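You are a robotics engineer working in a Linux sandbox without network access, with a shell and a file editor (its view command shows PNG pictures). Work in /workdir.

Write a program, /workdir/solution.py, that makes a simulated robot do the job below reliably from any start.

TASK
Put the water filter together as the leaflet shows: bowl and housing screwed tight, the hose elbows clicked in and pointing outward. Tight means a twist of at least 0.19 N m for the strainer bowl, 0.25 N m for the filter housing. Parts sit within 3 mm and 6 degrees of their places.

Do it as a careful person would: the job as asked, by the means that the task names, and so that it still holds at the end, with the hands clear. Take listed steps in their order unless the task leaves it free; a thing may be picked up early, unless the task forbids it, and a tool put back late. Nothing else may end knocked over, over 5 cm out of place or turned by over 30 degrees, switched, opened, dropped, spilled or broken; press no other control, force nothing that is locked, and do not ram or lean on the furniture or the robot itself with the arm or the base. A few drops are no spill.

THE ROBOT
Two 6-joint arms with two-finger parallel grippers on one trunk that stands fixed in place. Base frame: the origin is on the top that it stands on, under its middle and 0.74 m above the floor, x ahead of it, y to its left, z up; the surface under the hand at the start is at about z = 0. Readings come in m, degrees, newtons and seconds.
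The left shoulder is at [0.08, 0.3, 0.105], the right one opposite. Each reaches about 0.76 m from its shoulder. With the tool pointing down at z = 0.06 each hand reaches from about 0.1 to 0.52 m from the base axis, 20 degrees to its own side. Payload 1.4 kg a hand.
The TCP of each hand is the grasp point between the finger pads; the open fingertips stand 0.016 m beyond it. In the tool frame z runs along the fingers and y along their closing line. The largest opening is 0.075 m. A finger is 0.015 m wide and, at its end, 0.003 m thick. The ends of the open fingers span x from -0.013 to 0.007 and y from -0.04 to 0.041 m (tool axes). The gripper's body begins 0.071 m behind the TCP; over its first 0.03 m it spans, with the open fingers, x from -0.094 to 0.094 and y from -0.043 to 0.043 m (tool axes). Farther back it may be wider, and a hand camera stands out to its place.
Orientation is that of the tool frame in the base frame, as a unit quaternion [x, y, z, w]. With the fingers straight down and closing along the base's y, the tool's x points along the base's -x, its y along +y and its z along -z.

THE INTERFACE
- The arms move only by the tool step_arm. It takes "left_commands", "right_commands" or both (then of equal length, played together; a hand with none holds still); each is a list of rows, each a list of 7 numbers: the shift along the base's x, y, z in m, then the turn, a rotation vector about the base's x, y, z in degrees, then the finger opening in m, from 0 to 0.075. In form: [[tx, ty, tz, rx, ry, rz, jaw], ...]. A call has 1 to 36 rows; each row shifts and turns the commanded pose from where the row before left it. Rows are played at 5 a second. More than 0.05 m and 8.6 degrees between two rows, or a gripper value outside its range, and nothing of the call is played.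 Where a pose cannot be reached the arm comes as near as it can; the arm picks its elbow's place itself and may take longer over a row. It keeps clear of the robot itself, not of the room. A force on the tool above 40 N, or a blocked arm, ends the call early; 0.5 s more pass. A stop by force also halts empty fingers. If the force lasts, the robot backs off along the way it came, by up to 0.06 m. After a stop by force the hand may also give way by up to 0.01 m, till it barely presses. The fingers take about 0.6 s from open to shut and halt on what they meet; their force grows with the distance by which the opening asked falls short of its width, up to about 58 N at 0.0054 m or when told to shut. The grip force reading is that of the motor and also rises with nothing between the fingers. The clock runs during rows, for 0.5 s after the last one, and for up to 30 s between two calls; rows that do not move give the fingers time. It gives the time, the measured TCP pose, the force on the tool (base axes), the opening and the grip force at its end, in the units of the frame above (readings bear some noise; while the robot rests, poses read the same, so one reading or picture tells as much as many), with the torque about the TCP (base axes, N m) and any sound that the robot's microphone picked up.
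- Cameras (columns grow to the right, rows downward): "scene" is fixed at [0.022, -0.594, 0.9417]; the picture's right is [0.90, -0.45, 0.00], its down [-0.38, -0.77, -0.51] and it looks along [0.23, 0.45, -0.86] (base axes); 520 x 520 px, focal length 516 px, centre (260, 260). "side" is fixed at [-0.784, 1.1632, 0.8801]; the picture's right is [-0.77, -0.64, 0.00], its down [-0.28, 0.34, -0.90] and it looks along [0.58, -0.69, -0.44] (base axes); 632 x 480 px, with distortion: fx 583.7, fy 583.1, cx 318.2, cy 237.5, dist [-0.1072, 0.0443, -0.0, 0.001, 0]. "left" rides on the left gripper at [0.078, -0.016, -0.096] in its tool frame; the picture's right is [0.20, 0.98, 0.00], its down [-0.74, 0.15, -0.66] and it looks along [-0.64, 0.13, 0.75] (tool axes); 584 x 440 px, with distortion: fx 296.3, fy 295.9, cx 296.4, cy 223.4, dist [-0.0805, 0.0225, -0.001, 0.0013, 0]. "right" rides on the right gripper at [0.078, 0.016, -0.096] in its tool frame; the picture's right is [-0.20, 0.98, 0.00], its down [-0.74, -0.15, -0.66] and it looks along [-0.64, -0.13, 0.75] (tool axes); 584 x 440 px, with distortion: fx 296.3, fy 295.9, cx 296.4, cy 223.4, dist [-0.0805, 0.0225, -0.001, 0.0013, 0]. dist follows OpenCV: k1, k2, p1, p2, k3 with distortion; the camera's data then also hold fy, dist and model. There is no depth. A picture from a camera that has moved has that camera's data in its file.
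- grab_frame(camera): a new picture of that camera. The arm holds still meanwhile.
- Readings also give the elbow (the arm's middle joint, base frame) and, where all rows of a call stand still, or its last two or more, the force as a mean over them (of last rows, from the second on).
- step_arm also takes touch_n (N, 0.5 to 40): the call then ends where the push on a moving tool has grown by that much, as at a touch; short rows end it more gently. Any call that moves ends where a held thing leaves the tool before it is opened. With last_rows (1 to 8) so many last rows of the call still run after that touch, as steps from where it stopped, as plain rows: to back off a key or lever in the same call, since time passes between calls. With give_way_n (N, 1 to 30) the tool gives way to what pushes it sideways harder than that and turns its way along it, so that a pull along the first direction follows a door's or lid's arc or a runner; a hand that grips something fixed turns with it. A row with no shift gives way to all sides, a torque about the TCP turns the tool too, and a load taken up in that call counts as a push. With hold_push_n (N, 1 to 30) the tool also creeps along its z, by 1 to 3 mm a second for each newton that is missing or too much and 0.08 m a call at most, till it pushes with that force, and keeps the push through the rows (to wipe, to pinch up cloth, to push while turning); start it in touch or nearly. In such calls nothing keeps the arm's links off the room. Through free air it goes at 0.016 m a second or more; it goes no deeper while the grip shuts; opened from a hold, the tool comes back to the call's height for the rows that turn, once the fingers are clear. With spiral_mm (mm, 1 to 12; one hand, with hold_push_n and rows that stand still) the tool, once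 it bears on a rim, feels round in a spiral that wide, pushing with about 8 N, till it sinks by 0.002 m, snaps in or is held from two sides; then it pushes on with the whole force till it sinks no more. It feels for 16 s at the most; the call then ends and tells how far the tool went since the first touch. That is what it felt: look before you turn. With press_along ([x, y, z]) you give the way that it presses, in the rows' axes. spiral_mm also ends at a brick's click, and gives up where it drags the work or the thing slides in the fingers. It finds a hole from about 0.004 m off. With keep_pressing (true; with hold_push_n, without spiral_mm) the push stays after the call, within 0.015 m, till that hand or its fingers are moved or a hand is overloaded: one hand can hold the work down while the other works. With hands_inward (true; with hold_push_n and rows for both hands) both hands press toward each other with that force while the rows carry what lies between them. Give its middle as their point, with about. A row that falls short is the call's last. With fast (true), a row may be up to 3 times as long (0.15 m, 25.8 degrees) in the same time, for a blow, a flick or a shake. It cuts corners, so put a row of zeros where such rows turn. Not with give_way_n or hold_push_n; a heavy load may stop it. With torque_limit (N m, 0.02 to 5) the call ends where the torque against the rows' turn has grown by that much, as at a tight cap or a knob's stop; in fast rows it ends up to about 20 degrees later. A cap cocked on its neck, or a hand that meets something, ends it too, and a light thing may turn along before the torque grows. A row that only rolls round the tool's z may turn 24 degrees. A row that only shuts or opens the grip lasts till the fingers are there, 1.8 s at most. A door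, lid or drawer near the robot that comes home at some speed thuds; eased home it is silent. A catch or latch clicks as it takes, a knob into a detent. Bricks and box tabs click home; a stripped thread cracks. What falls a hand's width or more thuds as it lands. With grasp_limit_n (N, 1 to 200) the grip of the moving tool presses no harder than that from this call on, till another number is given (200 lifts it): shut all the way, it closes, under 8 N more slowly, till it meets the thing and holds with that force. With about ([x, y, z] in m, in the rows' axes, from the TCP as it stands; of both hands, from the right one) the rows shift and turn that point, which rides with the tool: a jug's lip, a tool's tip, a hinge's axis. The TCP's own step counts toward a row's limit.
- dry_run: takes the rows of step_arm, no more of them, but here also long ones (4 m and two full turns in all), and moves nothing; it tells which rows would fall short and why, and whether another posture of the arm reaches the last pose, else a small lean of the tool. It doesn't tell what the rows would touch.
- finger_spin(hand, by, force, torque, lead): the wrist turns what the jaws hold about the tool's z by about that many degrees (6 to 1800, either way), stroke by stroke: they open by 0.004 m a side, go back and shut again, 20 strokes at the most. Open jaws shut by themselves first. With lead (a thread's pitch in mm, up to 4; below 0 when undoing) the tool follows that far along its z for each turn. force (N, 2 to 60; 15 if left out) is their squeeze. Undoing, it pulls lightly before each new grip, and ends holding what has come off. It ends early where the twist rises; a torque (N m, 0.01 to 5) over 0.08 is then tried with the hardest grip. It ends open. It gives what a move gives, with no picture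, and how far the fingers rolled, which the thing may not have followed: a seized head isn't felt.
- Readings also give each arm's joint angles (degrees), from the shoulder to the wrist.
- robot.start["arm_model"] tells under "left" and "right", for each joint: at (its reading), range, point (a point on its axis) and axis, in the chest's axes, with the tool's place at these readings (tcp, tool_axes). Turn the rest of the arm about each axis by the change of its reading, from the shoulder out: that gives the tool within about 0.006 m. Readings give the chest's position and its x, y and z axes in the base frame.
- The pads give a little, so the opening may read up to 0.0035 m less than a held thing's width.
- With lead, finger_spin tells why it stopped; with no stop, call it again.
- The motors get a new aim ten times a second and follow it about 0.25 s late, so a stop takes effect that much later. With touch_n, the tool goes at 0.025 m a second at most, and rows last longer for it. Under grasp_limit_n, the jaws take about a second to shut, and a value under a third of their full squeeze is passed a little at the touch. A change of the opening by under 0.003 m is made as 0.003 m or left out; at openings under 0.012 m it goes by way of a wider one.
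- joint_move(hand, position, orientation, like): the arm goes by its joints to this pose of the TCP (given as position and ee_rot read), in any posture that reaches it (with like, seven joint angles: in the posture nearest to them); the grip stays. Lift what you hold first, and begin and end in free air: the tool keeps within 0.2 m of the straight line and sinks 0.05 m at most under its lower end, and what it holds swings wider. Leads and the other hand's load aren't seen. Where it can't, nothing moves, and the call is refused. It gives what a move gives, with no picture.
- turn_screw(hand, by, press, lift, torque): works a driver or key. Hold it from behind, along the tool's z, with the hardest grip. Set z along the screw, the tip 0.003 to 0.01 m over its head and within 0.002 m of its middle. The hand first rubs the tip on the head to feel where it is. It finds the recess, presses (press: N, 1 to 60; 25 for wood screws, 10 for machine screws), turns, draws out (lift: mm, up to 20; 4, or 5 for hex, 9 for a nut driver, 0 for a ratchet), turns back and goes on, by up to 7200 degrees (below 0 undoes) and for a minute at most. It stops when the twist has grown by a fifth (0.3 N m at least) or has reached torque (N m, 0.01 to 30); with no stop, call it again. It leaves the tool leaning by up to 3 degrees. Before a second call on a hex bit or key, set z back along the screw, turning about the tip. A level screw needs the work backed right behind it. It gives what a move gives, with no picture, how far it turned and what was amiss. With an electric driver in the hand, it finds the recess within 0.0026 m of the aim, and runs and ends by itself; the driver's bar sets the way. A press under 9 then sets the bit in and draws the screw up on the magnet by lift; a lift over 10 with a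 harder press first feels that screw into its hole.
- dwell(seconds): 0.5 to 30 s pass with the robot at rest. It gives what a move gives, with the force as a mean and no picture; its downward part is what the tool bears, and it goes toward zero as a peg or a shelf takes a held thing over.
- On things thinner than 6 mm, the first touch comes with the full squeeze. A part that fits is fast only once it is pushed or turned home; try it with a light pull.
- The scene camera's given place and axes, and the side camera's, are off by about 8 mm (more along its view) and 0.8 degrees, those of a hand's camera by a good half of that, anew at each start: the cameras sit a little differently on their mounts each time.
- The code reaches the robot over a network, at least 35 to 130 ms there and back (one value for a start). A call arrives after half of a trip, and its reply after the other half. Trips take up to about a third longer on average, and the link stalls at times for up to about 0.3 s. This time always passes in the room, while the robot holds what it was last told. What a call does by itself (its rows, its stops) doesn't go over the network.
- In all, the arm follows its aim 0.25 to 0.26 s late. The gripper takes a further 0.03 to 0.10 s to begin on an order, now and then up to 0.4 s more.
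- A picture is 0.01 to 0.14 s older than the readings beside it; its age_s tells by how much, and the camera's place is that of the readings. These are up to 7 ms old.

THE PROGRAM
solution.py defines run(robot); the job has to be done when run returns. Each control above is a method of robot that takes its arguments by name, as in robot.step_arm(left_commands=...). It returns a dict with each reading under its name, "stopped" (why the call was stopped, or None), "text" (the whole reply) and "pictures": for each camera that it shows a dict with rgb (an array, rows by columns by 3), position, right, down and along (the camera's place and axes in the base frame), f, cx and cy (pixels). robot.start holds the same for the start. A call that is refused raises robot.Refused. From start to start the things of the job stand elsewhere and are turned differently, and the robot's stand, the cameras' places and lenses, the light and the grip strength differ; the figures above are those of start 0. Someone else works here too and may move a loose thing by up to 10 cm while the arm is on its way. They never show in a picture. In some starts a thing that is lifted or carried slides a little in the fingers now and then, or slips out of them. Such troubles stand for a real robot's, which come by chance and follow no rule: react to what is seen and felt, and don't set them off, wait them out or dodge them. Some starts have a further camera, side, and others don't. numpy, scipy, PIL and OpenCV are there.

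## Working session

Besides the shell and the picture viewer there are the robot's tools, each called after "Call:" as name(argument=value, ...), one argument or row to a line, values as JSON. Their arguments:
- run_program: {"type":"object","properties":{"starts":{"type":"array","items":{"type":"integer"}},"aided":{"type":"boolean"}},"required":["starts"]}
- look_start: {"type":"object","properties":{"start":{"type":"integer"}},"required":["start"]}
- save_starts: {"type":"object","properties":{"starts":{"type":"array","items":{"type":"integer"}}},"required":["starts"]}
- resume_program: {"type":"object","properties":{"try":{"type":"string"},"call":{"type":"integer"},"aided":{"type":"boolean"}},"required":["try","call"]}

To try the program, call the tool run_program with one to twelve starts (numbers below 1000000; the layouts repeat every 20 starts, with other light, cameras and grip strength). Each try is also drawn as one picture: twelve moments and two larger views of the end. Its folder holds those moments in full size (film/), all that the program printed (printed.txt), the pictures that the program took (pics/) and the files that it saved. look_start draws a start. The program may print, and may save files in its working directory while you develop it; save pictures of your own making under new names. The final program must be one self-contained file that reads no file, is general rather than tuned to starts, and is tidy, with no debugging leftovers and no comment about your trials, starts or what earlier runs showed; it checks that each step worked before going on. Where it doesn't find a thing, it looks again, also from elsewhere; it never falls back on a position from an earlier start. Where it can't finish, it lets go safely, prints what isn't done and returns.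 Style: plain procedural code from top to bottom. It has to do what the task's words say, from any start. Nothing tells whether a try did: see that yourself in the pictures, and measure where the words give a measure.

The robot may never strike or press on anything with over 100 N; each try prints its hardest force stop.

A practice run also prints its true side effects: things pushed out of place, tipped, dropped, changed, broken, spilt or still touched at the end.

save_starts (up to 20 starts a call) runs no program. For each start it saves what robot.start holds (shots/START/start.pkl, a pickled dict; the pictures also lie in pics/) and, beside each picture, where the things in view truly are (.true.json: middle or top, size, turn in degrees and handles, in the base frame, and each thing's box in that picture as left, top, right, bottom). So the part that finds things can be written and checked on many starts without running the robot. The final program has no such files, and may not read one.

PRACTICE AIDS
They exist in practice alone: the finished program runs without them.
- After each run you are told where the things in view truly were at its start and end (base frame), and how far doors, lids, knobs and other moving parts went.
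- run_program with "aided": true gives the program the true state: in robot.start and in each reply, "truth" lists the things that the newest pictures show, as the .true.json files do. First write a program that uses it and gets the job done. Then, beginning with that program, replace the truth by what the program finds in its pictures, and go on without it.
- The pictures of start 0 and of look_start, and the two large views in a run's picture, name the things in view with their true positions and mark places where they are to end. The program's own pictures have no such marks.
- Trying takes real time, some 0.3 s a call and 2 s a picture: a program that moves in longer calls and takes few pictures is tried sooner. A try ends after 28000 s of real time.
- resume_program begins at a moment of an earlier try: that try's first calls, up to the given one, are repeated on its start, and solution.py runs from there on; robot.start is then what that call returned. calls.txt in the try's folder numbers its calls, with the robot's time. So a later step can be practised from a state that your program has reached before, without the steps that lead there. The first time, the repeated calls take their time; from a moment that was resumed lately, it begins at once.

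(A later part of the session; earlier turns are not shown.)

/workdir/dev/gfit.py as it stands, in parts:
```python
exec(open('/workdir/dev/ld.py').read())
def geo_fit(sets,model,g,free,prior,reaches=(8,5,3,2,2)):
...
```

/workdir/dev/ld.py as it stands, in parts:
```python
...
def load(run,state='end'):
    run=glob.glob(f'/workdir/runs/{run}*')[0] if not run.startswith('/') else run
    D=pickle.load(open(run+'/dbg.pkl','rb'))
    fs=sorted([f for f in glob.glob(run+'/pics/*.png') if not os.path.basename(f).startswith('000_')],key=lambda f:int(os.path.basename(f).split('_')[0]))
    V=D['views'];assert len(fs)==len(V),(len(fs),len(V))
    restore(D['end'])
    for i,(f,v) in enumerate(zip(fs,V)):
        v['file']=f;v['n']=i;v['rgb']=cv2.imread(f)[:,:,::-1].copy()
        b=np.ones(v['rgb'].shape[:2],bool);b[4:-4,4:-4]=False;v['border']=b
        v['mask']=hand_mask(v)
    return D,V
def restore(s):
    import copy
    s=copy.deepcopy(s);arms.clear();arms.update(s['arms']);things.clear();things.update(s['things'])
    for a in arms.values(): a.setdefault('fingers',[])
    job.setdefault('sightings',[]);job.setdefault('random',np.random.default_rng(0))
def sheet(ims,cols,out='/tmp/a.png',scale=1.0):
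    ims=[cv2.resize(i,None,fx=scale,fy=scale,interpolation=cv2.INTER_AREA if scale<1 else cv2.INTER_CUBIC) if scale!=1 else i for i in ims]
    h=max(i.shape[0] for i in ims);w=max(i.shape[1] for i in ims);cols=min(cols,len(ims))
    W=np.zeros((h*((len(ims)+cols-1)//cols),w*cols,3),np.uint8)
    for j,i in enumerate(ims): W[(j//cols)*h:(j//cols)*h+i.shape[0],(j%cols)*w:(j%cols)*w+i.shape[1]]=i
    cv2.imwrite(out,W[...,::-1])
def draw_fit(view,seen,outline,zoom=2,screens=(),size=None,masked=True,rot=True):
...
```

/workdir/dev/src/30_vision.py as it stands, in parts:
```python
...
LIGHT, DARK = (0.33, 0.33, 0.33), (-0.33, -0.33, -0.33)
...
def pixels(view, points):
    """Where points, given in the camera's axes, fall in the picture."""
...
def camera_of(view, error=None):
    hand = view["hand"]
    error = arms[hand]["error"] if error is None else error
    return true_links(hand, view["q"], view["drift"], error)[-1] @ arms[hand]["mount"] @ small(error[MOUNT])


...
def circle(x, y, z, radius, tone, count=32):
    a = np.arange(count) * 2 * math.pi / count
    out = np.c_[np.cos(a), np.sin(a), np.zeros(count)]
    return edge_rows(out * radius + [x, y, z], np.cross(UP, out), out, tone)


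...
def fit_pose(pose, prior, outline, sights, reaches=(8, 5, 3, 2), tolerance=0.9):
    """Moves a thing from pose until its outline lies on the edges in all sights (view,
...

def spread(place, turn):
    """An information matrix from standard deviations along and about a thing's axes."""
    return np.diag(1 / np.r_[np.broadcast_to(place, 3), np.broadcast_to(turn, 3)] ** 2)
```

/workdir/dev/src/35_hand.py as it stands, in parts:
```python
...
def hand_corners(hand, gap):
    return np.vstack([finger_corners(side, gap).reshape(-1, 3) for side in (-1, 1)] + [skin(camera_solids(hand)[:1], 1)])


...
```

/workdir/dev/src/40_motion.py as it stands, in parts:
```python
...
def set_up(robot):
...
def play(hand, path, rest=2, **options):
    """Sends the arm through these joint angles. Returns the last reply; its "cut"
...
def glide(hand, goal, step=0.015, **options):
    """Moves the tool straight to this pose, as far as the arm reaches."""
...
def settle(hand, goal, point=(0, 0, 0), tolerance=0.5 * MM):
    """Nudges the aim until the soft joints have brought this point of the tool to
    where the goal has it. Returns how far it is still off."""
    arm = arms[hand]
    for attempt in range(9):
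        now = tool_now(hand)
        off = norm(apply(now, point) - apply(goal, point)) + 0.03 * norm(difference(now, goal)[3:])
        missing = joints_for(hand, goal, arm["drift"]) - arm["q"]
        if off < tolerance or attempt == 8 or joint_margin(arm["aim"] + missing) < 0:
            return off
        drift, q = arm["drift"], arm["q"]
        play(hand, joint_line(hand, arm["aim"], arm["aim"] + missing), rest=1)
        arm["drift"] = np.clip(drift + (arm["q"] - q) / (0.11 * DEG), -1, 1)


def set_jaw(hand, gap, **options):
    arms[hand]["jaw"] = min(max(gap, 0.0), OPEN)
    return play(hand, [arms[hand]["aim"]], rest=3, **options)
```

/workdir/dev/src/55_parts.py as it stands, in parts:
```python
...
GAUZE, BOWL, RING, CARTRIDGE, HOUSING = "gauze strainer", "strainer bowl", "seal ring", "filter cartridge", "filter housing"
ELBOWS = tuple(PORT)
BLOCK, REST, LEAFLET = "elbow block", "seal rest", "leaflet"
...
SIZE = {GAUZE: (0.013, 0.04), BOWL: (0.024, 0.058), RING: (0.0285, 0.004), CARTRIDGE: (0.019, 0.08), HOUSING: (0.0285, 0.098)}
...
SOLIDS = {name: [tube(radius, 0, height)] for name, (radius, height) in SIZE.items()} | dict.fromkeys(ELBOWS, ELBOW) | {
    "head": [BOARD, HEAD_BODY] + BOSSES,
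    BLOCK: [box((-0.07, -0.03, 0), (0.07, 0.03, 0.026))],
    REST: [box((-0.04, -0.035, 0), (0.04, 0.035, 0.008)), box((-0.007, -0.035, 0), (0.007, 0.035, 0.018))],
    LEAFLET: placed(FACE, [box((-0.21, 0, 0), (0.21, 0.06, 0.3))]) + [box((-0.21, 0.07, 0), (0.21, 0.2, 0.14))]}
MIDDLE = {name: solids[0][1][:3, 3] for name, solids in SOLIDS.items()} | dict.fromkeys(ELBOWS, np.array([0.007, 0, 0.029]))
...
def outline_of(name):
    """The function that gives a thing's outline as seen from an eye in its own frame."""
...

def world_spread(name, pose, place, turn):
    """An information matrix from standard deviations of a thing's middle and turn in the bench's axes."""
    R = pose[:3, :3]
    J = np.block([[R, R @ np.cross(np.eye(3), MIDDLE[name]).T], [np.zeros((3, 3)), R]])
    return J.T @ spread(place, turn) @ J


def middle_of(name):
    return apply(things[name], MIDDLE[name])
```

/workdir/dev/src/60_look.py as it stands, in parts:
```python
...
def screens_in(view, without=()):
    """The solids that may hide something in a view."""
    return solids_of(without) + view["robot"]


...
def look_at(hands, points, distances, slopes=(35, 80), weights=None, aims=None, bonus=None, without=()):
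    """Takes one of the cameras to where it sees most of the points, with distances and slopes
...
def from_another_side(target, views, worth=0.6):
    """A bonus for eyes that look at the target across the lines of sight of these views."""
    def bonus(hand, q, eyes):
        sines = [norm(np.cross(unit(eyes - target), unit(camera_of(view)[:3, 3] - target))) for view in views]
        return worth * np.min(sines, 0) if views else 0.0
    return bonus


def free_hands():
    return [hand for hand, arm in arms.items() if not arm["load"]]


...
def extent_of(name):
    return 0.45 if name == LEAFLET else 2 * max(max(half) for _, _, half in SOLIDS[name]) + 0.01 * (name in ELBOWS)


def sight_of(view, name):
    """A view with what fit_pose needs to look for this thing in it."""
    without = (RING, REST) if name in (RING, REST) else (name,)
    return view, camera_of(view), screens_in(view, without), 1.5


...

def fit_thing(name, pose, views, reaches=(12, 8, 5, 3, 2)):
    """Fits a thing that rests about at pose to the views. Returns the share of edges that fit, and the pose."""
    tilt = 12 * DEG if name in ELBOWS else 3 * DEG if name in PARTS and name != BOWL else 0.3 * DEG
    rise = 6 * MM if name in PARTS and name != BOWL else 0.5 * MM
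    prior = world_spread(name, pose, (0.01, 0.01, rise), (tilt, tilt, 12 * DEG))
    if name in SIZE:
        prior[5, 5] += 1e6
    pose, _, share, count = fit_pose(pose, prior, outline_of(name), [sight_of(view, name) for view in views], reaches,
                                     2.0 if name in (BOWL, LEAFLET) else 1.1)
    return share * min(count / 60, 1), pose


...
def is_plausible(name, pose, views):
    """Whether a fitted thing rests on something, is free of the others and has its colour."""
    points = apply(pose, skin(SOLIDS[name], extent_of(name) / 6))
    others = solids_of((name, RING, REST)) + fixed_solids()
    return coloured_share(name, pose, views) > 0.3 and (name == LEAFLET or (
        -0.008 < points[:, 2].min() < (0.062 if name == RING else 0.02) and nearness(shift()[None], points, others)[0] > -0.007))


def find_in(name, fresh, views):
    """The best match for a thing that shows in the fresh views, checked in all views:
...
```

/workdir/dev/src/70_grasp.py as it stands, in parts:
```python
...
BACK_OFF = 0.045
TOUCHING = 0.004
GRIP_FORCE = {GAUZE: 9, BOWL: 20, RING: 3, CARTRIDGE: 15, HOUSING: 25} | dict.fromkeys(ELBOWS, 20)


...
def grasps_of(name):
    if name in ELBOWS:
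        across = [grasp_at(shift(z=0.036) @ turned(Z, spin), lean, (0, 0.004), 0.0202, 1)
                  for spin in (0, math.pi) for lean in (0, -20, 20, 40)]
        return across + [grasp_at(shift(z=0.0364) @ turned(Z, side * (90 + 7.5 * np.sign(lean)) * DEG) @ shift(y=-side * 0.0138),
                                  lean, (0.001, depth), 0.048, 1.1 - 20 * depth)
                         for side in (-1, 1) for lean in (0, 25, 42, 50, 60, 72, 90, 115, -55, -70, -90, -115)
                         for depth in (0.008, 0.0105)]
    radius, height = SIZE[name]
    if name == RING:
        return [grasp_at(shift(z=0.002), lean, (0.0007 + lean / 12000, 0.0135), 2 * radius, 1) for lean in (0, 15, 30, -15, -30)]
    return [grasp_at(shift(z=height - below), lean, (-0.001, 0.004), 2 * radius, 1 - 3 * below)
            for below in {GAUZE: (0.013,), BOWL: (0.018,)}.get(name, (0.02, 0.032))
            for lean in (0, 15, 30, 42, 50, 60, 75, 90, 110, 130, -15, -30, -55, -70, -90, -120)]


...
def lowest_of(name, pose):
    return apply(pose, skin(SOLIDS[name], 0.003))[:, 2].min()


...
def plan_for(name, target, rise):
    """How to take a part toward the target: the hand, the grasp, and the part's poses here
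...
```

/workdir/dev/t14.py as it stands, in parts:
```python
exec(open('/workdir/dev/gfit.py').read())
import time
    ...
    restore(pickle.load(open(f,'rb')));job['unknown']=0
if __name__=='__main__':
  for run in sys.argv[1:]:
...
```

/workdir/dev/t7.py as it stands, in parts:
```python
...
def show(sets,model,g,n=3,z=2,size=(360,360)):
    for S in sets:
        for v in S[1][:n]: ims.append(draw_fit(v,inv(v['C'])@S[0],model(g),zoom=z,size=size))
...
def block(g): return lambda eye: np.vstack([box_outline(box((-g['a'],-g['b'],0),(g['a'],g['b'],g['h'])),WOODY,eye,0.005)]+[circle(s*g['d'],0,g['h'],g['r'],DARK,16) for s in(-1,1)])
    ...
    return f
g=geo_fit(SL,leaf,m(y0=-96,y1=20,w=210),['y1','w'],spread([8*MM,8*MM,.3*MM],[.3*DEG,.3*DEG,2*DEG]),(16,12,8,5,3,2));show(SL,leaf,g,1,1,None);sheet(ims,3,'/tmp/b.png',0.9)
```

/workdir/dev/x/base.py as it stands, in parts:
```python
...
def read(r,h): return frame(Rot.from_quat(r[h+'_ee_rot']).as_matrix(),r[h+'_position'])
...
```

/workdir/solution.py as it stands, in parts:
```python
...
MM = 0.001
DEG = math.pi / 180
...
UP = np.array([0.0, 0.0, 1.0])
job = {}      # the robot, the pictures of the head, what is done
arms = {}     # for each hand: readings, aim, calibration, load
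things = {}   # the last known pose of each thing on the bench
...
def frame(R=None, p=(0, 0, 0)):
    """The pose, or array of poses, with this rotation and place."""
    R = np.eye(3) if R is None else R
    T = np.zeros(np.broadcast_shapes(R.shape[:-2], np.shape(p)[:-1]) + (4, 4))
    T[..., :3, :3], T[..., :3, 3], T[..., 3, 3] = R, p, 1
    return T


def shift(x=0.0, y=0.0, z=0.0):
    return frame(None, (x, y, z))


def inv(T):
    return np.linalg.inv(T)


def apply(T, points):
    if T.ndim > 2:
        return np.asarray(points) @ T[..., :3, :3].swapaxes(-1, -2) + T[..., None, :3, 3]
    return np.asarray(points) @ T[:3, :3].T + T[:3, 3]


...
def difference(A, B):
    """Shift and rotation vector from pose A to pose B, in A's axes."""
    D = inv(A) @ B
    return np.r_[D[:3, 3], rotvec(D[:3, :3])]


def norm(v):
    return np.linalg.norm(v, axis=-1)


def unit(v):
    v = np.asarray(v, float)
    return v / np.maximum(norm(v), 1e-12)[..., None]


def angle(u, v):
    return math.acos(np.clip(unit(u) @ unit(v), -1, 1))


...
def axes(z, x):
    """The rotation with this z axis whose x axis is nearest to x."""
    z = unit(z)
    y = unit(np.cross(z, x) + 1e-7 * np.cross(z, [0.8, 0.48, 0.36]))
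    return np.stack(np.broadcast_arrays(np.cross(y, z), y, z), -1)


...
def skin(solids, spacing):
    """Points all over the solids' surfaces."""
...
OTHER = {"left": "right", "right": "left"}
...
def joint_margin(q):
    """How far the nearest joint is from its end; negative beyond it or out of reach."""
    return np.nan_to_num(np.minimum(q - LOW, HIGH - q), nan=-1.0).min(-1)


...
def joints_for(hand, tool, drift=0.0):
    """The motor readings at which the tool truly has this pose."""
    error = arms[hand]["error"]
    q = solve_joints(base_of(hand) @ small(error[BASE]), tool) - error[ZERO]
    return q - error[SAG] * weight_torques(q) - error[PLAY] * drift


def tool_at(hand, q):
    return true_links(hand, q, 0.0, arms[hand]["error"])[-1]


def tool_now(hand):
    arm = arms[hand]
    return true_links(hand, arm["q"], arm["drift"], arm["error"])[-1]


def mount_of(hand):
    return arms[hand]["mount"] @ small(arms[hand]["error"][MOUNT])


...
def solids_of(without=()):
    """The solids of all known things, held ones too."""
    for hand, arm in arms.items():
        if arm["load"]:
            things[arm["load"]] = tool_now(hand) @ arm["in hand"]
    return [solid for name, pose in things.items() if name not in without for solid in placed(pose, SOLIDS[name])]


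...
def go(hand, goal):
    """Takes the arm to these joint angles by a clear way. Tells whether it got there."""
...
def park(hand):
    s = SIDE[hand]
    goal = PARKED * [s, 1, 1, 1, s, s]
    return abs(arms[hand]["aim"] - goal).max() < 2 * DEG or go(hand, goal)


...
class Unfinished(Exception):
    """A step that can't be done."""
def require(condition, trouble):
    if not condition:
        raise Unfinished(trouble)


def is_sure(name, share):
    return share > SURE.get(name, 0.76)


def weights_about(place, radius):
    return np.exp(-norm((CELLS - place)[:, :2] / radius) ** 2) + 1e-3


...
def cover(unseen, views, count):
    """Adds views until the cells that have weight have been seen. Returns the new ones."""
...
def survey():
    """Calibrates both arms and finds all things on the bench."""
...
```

```bash
cd /workdir/dev; python3 - <<'E'
def sub(f,a,b):
    s=open(f).read(); assert s.count(a)==1,(f,a,s.count(a)); open(f,'w').write(s.replace(a,b))
sub('src/70_grasp.py','for lean in (0, 25, 42, 50, 60, 72, 90, 115, -55, -70, -90, -115)','for lean in LEANS')
sub('src/70_grasp.py','''
            for lean in (0, 15, 30, 42, 50, 60, 75, 90, 110, 130, -15, -30, -55, -70, -90, -120)]''',''' for lean in LEANS]''')
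sub('src/70_grasp.py','TOUCHING = 0.004\n','TOUCHING = 0.004\nLEANS = (0, 12, 24, 34, 42, 50, 58, 68, 79, 90, 101, 112, 125, -12, -24, -36, -48, -58, -68, -79, -90, -101, -112, -125)\n')
sub('src/30_vision.py','''def spread(place, turn):
    """An information matrix from standard deviations along and about a thing's axes."""
    return np.diag(1 / np.r_[np.broadcast_to(place, 3), np.broadcast_to(turn, 3)] ** 2)
''','''def spread(place, turn, pose=np.eye(4)):
    """An information matrix for a thing from standard deviations along and about the
    axes of a frame in which it has this pose."""
    R = pose[:3, :3]
    J = np.block([[R, np.cross(np.eye(3), pose[:3, 3]) @ R], [np.zeros((3, 3)), R]])
    return J.T @ np.diag(1 / np.r_[np.broadcast_to(place, 3), np.broadcast_to(turn, 3)] ** 2) @ J
''')
s=open('src/55_parts.py').read();a=s.index('def world_spread');b=s.index('def middle_of');open('src/55_parts.py','w').write(s[:a]+s[b:])
sub('src/60_look.py','''    prior = world_spread(name, pose, (0.01, 0.01, rise), (tilt, tilt, 12 * DEG))
''','''    prior = spread((0.01, 0.01, rise), (tilt, tilt, 12 * DEG), shift(*-apply(pose, MIDDLE[name])) @ pose)
''')
sub('src/60_look.py','''def fit_thing(name, pose, views, reaches=(12, 8, 5, 3, 2)):
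    """Fits a thing that rests about at pose to the views. Returns the share of edges that fit, and the pose."""
''','''def fit_part(name, pose, prior, sights, reaches):
    """The share of a thing's edges that fit the sights, and its pose."""
    prior = prior + np.diag([0, 0, 0, 0, 0, 1e6 * (name in SIZE)])
    pose, _, share, count = fit_pose(pose, prior, outline_of(name), sights, reaches, 2.0 if name in (BOWL, LEAFLET) else 1.1)
    return share * min(count / 50, 1), pose


def fit_thing(name, pose, views, reaches=(12, 8, 5, 3, 2), trusted=None):
    """Fits a thing that rests about at pose to the views, wholly believing the trusted one."""
''')
sub('src/60_look.py','''    if name in SIZE:
        prior[5, 5] += 1e6
    pose, _, share, count = fit_pose(pose, prior, outline_of(name), [sight_of(view, name) for view in views], reaches,
                                     2.0 if name in (BOWL, LEAFLET) else 1.1)
    return share * min(count / 60, 1), pose
''','''    return fit_part(name, pose, prior, [sight_of(view, name, 0 if view is trusted else 1.5) for view in views], reaches)
''')
sub('src/60_look.py','def sight_of(view, name):','def sight_of(view, name, slack):')
sub('src/60_look.py','screens_in(view, without), 1.5','screens_in(view, without), slack')
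sub('src/40_motion.py','''        if off < tolerance or attempt == 8 or joint_margin(arm["aim"] + missing) < 0:''','''        lead = norm(tool_at(hand, arm["aim"])[:3, 3] - now[:3, 3])
        if off < tolerance or attempt == 8 or lead > 0.009 or joint_margin(arm["aim"] + missing) < 0:''')
E
cat > src/75_handle.py <<'E'
# ---------------------------------------------------------------- finding a part again

def points_on(name):
    return apply(things[name], skin(SOLIDS[name], extent_of(name) / 3))


def close_views(name, count=2):
    """Views of the place where a thing was last seen, from different sides."""
    views = []
    for _ in range(count):
        view = look_at(free_hands(), points_on(name), (0.13, 0.22), (42, 88), without=(name, RING if name == REST else None),
                       bonus=from_another_side(middle_of(name), views, 0.5))
        views += [view] if view is not None else []
    return views


def search_for(name):
    """Looks for a part all over the bench, first where it was last seen."""
    last = middle_of(name) if name in things else np.array([0.3, 0, 0])
    things.pop(name, None)
    for hand in free_hands():
        park(hand)
    job["unknown"], views, found = 0.1, [], False
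    for _ in range(2):
        unseen = weights_about(last, 0.2)
        while not found and cover(unseen, views, 2):
            share, pose, _ = find_in(name, views[-2:], views)
            found = is_sure(name, share + 0.08)
    job["unknown"] = 0.0
    require(found, f"the {name} was not found")
    things[name] = pose


def locate(name):
    """Finds where a loose part lies now. Returns the close views that show it there."""
    for _ in range(4):
        if name in things:
            views = close_views(name)
            share, pose = fit_thing(name, things[name], views) if views else (0, None)
            if is_sure(name, share) and len(views) > 1 and is_plausible(name, pose, views):
                things[name] = pose
                return views
            share, pose, count = find_in(name, views, views)
            if is_sure(name, share + 0.08):
                things[name] = pose
                continue
        search_for(name)
    raise Unfinished(f"the {name} can't be made out")


# ---------------------------------------------------------------- taking and leaving a part

def still_holds(hand):
    arm = arms[hand]
    return arm["load"] is not None and -0.007 < arm["gap"] - arm["grasp"]["width"] < 0.004


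def let_go(hand, opening=None):
    """Opens the hand; its load stays where it is."""
    arm = arms[hand]
    solids_of()
    arm["load"] = None
    set_jaw(hand, arm["grasp"]["opening"] if opening is None else opening)


def back_off(hand):
    glide(hand, tool_now(hand) @ shift(z=-BACK_OFF), step=0.01)


def centred(in_hand, grasp):
    """A part's pose in the hand after the closing fingers have squared and centred it."""
    axis, contact = in_hand[:3, 2], apply(in_hand, grasp["pose"][:3, 3])
    squared = axes(axis * [1, 0, 1], in_hand[:3, 0])
    return frame(squared, contact * [1, 0, 1] - squared @ grasp["pose"][:3, 3])


def close_on(hand, name, grasp, force):
    arm = arms[hand]
    set_jaw(hand, 0.0, grasp_limit_n=force)
    play(hand, [arm["aim"]])
    arm.update(load=name, grasp=grasp, **{"in hand": centred(inv(tool_now(hand)) @ things[name], grasp)})
    return still_holds(hand)


def come_to(hand, tool, opening):
    """Brings the open hand in front of where it is to grasp."""
    park(OTHER[hand])
    before = tool @ shift(z=-BACK_OFF)
    arms[hand]["jaw"] = opening
    return go(hand, joints_for(hand, before)) and settle(hand, before, tolerance=1.5 * MM) < 0.005


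def reach_in(hand, tool):
    reply = glide(hand, tool, step=0.008, touch_n=10)
    return (not reply["cut"] or norm(tool_now(hand)[:3, 3] - tool[:3, 3]) < 0.004) and settle(hand, tool, tolerance=0.7 * MM) < 0.004


def pick(name, plan, views):
    """Takes the part up as planned. Tells whether it is in the hand."""
    hand, grasp = plan["hand"], plan["grasp"]
    if not come_to(hand, plan["here"] @ grasp["pose"], grasp["opening"]):
        return False
    view = snap(hand)
    share, _ = fit_thing(name, plan["here"], [view], (6, 4, 2), view)
    _, pose = fit_thing(name, plan["here"], views + [view], (6, 4, 3, 2), view)
    if not is_sure(name, share + 0.2) or norm(apply(pose, MIDDLE[name]) - middle_of(name)) > 0.008:
        return False
    things[name] = pose
    tool = pose @ grasp["pose"]
    below = lowest_of(name, pose).clip(-0.005, 0.002) + MM - apply(tool, hand_corners(hand, grasp["opening"]))[:, 2].min()
    if reach_in(hand, shift(z=max(below, 0)) @ tool) and close_on(hand, name, grasp, GRIP_FORCE[name]):
        glide(hand, shift(z=0.04) @ tool_now(hand), step=0.01)
        if still_holds(hand):
            return True
    set_jaw(hand, grasp["opening"])
    arms[hand]["load"] = None
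    back_off(hand)
    return False


def camera_by_head(view):
    """A view's camera pose, made more exact by the head's edges in the picture."""
    camera = camera_of(view)
    pose, _, share, count = fit_pose(things["head"], spread(0.8 * MM, 0.15 * DEG, inv(camera) @ things["head"]), head_outline,
                                     [(view, camera, screens_in(view, ("head",)), 0)], (4, 2, 2))
    return (things["head"] @ inv(pose) @ camera, 0.2) if share > 0.6 and count > 30 else (camera, 1.0)


def measure_load(hand, views):
    """Finds how the part sits in the hand. Tells whether the views show it there."""
    arm = arms[hand]
    name, tool, sights = arm["load"], tool_now(hand), []
    for view in views:
        camera, slack = camera_by_head(view)
        sights.append((view, camera, screens_in(view, (name,)), slack))
    best = (0, None)
    for slide, swing, reaches in ((2 * MM, 2 * DEG, (5, 3, 2, 2)), (8 * MM, 12 * DEG, (16, 12, 8, 5, 3, 2))):
        prior = spread((slide, 0.8 * MM, slide), (DEG, swing, 6 * DEG if name in ELBOWS else DEG), arm["in hand"])
        best = max(best, fit_part(name, tool @ arm["in hand"], prior, sights, reaches), key=lambda fit: fit[0])
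        if is_sure(name, best[0]):
            break
    if is_sure(name, best[0] + 0.2):
        arm["in hand"] = inv(tool) @ best[1]
    return is_sure(name, best[0] + 0.2)


def tool_for(hand, pose):
    """The tool's pose that brings its load to this pose."""
    return pose @ inv(arms[hand]["in hand"])


def watch(hand, height):
    """Sets the other hand's camera to see the lower end of this hand's load, and what is below it."""
    name, eye = arms[hand]["load"], (tool_now(hand) @ mount_of(hand))[:3, 3]
    solids_of()
    foot = things[name][:3, 3]
    points = np.vstack([circle(0, 0, z, extent_of(name) / 3, LIGHT, 8)[:, :3] for z in (-0.01, 0.005, height)]) + foot

    def across(hand, q, eyes):
        return 0.5 * abs(np.cross(unit((eyes - foot) * [1, 1, 0]), unit((eye - foot) * [1, 1, 0]))[:, 2])

    return look_at([OTHER[hand]], points, (0.13, 0.24), (12, 50), bonus=across, without=(name, "head", GAUZE, CARTRIDGE))


def line_up(hand, pose):
    """Brings the held part to this pose, checked by both cameras. Tells whether it is there."""
    arm, watched = arms[hand], False
    for attempt in range(5):
        if attempt:
            glide(hand, tool_for(hand, pose), step=0.008)
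        settle(hand, tool_for(hand, pose), arm["in hand"][:3, 3])
        side = snap(OTHER[hand]) if watched else watch(hand, 0.03)
        watched = side is not None
        if not still_holds(hand) or not measure_load(hand, [snap(hand)] + [side] * watched):
            return False
        off = difference(pose, tool_now(hand) @ arm["in hand"])
        if norm(off[:2]) < 0.7 * MM and norm(off[3:5]) < 1.2 * DEG:
            return True
    return norm(off[:2]) < 1.5 * MM and norm(off[3:5]) < 3 * DEG


def carry(hand, pose):
    """Carries the load to this pose by a clear way."""
    return go(hand, joints_for(hand, tool_for(hand, pose))) and still_holds(hand)


def lower(hand, pose, force=4):
    """Lowers the load toward this pose till it touches. Returns how far above the pose it is."""
    glide(hand, tool_for(hand, pose), step=0.004, touch_n=force)
    return (tool_now(hand) @ arms[hand]["in hand"])[2, 3] - pose[2, 3]


E
cat > x/debug.py <<'E'
import pickle,time,copy,traceback,sys,base64,zlib
np.set_printoptions(precision=4,suppress=True,linewidth=170)
DBG={'views':[],'calls':[],'truth':{},'marks':[],'base':0}
def _state(): return copy.deepcopy(dict(arms={h:{k:v for k,v in a.items() if k not in('lens',)} for h,a in arms.items()},things=things,job={k:v for k,v in job.items() if k not in('robot','sightings')}))
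def _truth(r):
    t=r.get('truth')
    if t: DBG['truth']=t
_snap=snap
def snap(hand):
    v=_snap(hand)
    d={k:x for k,x in v.items() if k not in('rgb','mask','border')};d['state']=_state();d['truth']=DBG['truth'];d['call']=len(DBG['calls'])
    v['n']=len(DBG['views']);DBG['views'].append(d);return v
class Spy:
    def __init__(s,robot): s._r=robot;s.start=robot.start;s.Refused=robot.Refused;_truth(robot.start)
    def __getattr__(s,name):
        def f(**kw):
            r=getattr(s._r,name)(**kw);_truth(r)
            DBG['calls'].append((name,kw,{k:v for k,v in r.items() if k not in('pictures','truth')}))
            extra=[l for l in r['text'].split('\n') if 'out of reach' in l or 'sound' in l.lower()]
            if name!='dry_run' and (r['stopped'] or extra): print('   [',DBG['base']+len(DBG['calls']),'stop:',str(r['stopped'])[:90],str(extra)[:200] if extra else '',']')
            return r
        return f
def mark(label):
    DBG['marks'].append((label,DBG['base']+len(DBG['calls']),_state(),{h:{k:v for k,v in a['lens'].items() if k!='border'} for h,a in arms.items()}));print('== mark',label,'call',DBG['marks'][-1][1],'view',len(DBG['views']))
def begin(robot):
    if 'RESUME' not in globals(): set_up(Spy(robot));return None
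    label,n,s,lens=pickle.loads(zlib.decompress(base64.b85decode(RESUME)))
    DBG['base']=n;arms.update(s['arms']);things.update(s['things']);job.update(s['job'],robot=Spy(robot),sightings=[])
    b=np.ones((440,584),bool);b[4:-4,4:-4]=False
    for h in arms: arms[h]['lens']=dict(lens[h],border=b)
    return label
def dump():
    DBG['end']=_state();DBG['sightings']=job.get('sightings')
    pickle.dump(DBG,open('dbg.pkl','wb'))
def mm(x): return (np.asarray(x)*1000).round(1)
def dg(x): return np.degrees(x).round(1)
def tell(p):
    g=p['grasp'];return f"{p['hand']} merit {p['merit']:.2f} lean {np.degrees(angle(g['pose'][:3,2],-UP))*np.sign(g['pose'][2,0]):.0f} w{g['width']*1000:.0f}"+(f" RELAY to {p['there'][:3,3].round(2)} z{p['there'][:3,2].round(1)}" if p['relay'] else '')
def spy_on(name,show):
    f=globals()[name]
    def g(*a,**k):
        n=len(DBG['calls']);r=f(*a,**k);s=show(r,len(DBG['calls'])-n,*a,**k)
        if s: print(' ',name,s)
        return r
    globals()[name]=g
def guarded(body):
    def run(robot):
        try: body(robot)
        except Exception: traceback.print_exc(file=sys.stdout)
        finally: dump()
    return run
E
cat > build.py <<'E'
import glob,sys,pickle,base64,zlib
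def lib(upto='89'): return ''.join(open(f).read() for f in sorted(glob.glob('/workdir/dev/src/*.py')) if f.split('/')[-1][:2]<=upto)
if __name__=='__main__':
    if len(sys.argv)>1:
        s=lib()+open('/workdir/dev/x/debug.py').read()+open('/workdir/dev/x/'+sys.argv[1]+'.py').read()
        if len(sys.argv)>2:
            run=glob.glob(f'/workdir/runs/{sys.argv[2]}*')[0];m=[m for m in pickle.load(open(run+'/dbg.pkl','rb'))['marks'] if m[0]==sys.argv[3]][-1]
            s+='\nRESUME='+repr(base64.b85encode(zlib.compress(pickle.dumps(m))))+'\n';print('resume',run.split('/')[-1],'call',m[1])
    else: s=lib('99').rstrip()+'\n'
    compile(s,'solution.py','exec');open('/workdir/solution.py','w').write(s)
E
python3 - <<'E'
s=open('/workdir/dev/ld.py').read()
s=s.replace("    for a in arms.values(): a.setdefault('fingers',[])\n","    job.update(s.get('job',{}));job.setdefault('level',0.0);job.setdefault('unknown',0.0)\n")
open('/workdir/dev/ld.py','w').write(s)
E
cat > x/e7.py <<'E'
spy_on('find_in',lambda r,n,name,*a:f'{name} {r[0]:.2f}/{r[2]}' if not is_sure(name,r[0]-0.08) else '')
spy_on('settle',lambda r,n,*a,**k:f'{r*1000:.1f}mm {n} calls')
spy_on('plan_for',lambda r,n,*a:tell(r))
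spy_on('close_on',lambda r,n,hand,*a:f"{r} gap {mm(arms[hand]['gap'])} force {DBG['calls'][-1][2][hand+'_grasp_force']}")
def held(r,n,hand,views):
    a=arms[hand];d=difference(inv(a['grasp']['pose']),a['in hand']);return f"{r} views {[v['n'] for v in views]} vs nominal {mm(d[:3])} {dg(d[3:])}"
spy_on('measure_load',held)
def body(robot):
    at=begin(robot)
    if at is None: survey();mark('survey')
    name=GAUZE;seat=things['head']@shift(-0.048,0,0.054)
    views=locate(name);plan=plan_for(name,seat,0.022);hand=plan['hand']
    print('pick',pick(name,plan,views));mark('gauze held')
    measure_load(hand,[snap(hand)])
    hover=shift(z=0.018)@plan['there']
    print('carry',carry(hand,hover),'line',line_up(hand,hover));mark('gauze over')
    print('lower',mm(lower(hand,shift(z=-0.002)@plan['there'])),arms[hand]['force']);snap(hand);snap(OTHER[hand])
    let_go(hand);snap(OTHER[hand]);back_off(hand);snap(hand);snap(OTHER[hand]);mark('gauze on')
    print('head',things['head'][:3,3],'gauze',things[name][:3,3])
    park(hand)
    views=locate(BOWL)
    P=things[BOWL];m=middle_of(BOWL)
    for d in (1,-1):
        for sl in ((25,40),(50,65)):
            look_at(list(arms),points_on(BOWL),(0.11,0.18),sl,without=(BOWL,),bonus=lambda h,q,eyes:unit((eyes-m)*[1,1,0])@P[:3,2]*d)
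    mark('bowl seen')
run=guarded(body)
E
python3 build.py e7
```

```text
(no output)
```

Call:
run_program(
  starts=[1,0],
)

```text
start 1: the program ran to its end; ended at 354 s after 137 calls; force stops 0; side effects: none; picture: runs/010_start1/film.png
truly, at the start (base frame, m): gauze strainer middle [0.453, 0.143, 0.02], turned -48.0 degrees; seal ring middle [0.232, -0.177, 0.02], turned 81.0 degrees; filter cartridge middle [0.44, 0.035, 0.04], turned 135.0 degrees; strainer bowl middle [0.332, 0.453, 0.024], turned -121.0 degrees; filter housing middle [0.439, -0.262, 0.029], turned -119.0 degrees; hose elbow middle [0.232, 0.034, 0.008], turned 174.0 degrees; hose elbow middle [0.261, 0.267, 0.008], turned 7.0 degrees; elbow block middle [0.425, 0.29, 0.013], turned -90.0 degrees; seal rest middle [0.232, -0.177, 0.009], turned -99.0 degrees; filter leaflet middle [0.662, 0.006, 0.133], turned -94.0 degrees
truly, at the end (base frame, m): gauze strainer middle [0.35, 0.047, 0.074], turned -67.0 degrees; seal ring middle [0.232, -0.177, 0.02], turned 81.0 degrees; filter cartridge middle [0.44, 0.035, 0.04], turned 135.0 degrees; strainer bowl middle [0.332, 0.453, 0.024], turned -121.0 degrees; filter housing middle [0.439, -0.262, 0.029], turned -119.0 degrees; hose elbow middle [0.232, 0.034, 0.008], turned 174.0 degrees; hose elbow middle [0.261, 0.267, 0.008], turned 7.0 degrees; elbow block middle [0.425, 0.29, 0.013], turned -90.0 degrees; seal rest middle [0.232, -0.177, 0.009], turned -99.0 degrees; filter leaflet middle [0.662, 0.006, 0.133], turned -94.0 degrees
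== mark survey call 80 view 33
  plan_for left merit 0.92 lean -12 w26
  settle 1.2mm 1 calls
  settle 0.4mm 1 calls
  close_on True gap 24.8 force 10.0
pick True
== mark gauze held call 92 view 36
  measure_load True views [36] vs nominal [-1.1 -0.3  5.3] [ 0.1 -2.7 -0. ]
  settle 1.3mm 8 calls
  measure_load True views [38, 37] vs nominal [1.2 0.1 2.7] [ 0.2 -0.9 -0. ]
  settle 0.7mm 8 calls
  measure_load True views [40, 39] vs nominal [1.  0.2 2.7] [ 0.4 -1.  -0. ]
carry True line True
== mark gauze over call 116 view 41
lower 2.4 [ 0.68 -0.63  2.97]
== mark gauze on call 124 view 46
head [ 0.3495 -0.0084  0.    ] gauze [0.3512 0.0393 0.0544]
== mark bowl seen call 137 view 52

start 0: the program ran to its end; ended at 382 s after 136 calls; force stops 0; side effects: none; picture: runs/010_start0/film.png
truly, at the start (base frame, m): gauze strainer middle [0.287, 0.211, 0.02], turned -105.0 degrees; seal ring middle [0.271, -0.29, 0.02], turned 65.0 degrees; filter cartridge middle [0.287, -0.459, 0.04], turned 159.0 degrees; strainer bowl middle [0.162, 0.207, 0.024], turned 65.0 degrees; filter housing middle [0.502, -0.279, 0.029], turned -43.0 degrees; hose elbow middle [0.26, 0.431, 0.008], turned 85.0 degrees; hose elbow middle [0.219, 0.08, 0.014], turned 53.0 degrees; elbow block middle [0.375, 0.29, 0.013], turned -90.0 degrees; seal rest middle [0.271, -0.29, 0.009], turned -115.0 degrees; filter leaflet middle [0.591, 0.039, 0.133], turned -82.0 degrees
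truly, at the end (base frame, m): gauze strainer middle [0.3, 0.047, 0.074], turned -135.0 degrees; seal ring middle [0.271, -0.29, 0.02], turned 65.0 degrees; filter cartridge middle [0.287, -0.459, 0.04], turned 159.0 degrees; strainer bowl middle [0.162, 0.207, 0.024], turned 65.0 degrees; filter housing middle [0.502, -0.279, 0.029], turned -43.0 degrees; hose elbow middle [0.26, 0.431, 0.008], turned 85.0 degrees; hose elbow middle [0.219, 0.08, 0.014], turned 53.0 degrees; elbow block middle [0.375, 0.29, 0.013], turned -90.0 degrees; filter leaflet middle [0.591, 0.039, 0.133], turned -82.0 degrees
== mark survey call 82 view 32
  plan_for left merit 0.92 lean -12 w26
  settle 1.4mm 1 calls
  settle 0.5mm 4 calls
  close_on True gap 24.6 force 11.7
pick True
== mark gauze held call 97 view 35
  measure_load True views [35] vs nominal [-3.9 -0.4  4. ] [ 0.5 -2.6  0. ]
  settle 0.6mm 8 calls
  measure_load True views [37, 36] vs nominal [-0.5  0.5 -0. ] [ 0.5 -0.2  0.1]
  settle 0.4mm 1 calls
  measure_load True views [39, 38] vs nominal [-0.1  0.5 -0.3] [ 0.8 -0.3  0.1]
carry True line True
== mark gauze over call 114 view 40
lower 2.9 [ 0.53 -0.45  0.05]
== mark gauze on call 122 view 45
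head [0.2964 0.0042 0.    ] gauze [0.2968 0.0516 0.0549]
== mark bowl seen call 136 view 51
```

```bash
cd /workdir/dev; cat > t18.py <<'E'
exec(open('/workdir/dev/gfit.py').read())
ims=[]
for run,ns in (('010_start1',(35,36,39,40,42)),('010_start0',(34,35,38,39,41))):
    D,V=load(run)
    for n in ns:
        v=V[n];restore(V[n+1]['state']);v['mask']=v['mask']
        h=[h for h in arms if arms[h]['load']]
        restore(v['state']);ih=V[n+1]['state']['arms'][h[0]].get('in hand') if h else None
        pose=tool_now(h[0])@ih if h and arms[h[0]]['load'] else V[n+1]['state']['things'][GAUZE] if not h else things[GAUZE]
        ims.append(draw_fit(v,inv(camera_of(v))@pose,outline_of(GAUZE),2,size=(320,320)))
sheet(ims,5)
ims=[]
for run in ('010_start1','010_start0'):
    D,V=load(run)
    for v in V[-6:]: 
        uv=pixels(v,apply(inv(camera_of(v)),middle_of(BOWL)));im=cv2.getRectSubPix(v['rgb'],(200,200),tuple(map(float,uv)))
        up=pixels(v,apply(inv(camera_of(v)),middle_of(BOWL)+[0,0,0.01]))-uv
        im=cv2.warpAffine(cv2.resize(im,None,fx=2,fy=2,interpolation=cv2.INTER_CUBIC),cv2.getRotationMatrix2D((200,200),np.degrees(np.arctan2(up[1],up[0]))+90,1),(400,400))
        cv2.putText(im,f"{unit(camera_of(v)[:3,3]-middle_of(BOWL))@things[BOWL][:3,2]:.2f}",(5,25),0,0.8,(255,255,255),2);ims.append(im)
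sheet(ims,4,'/tmp/b.png')
E
python3 t18.py
```

```text
(no output)
```

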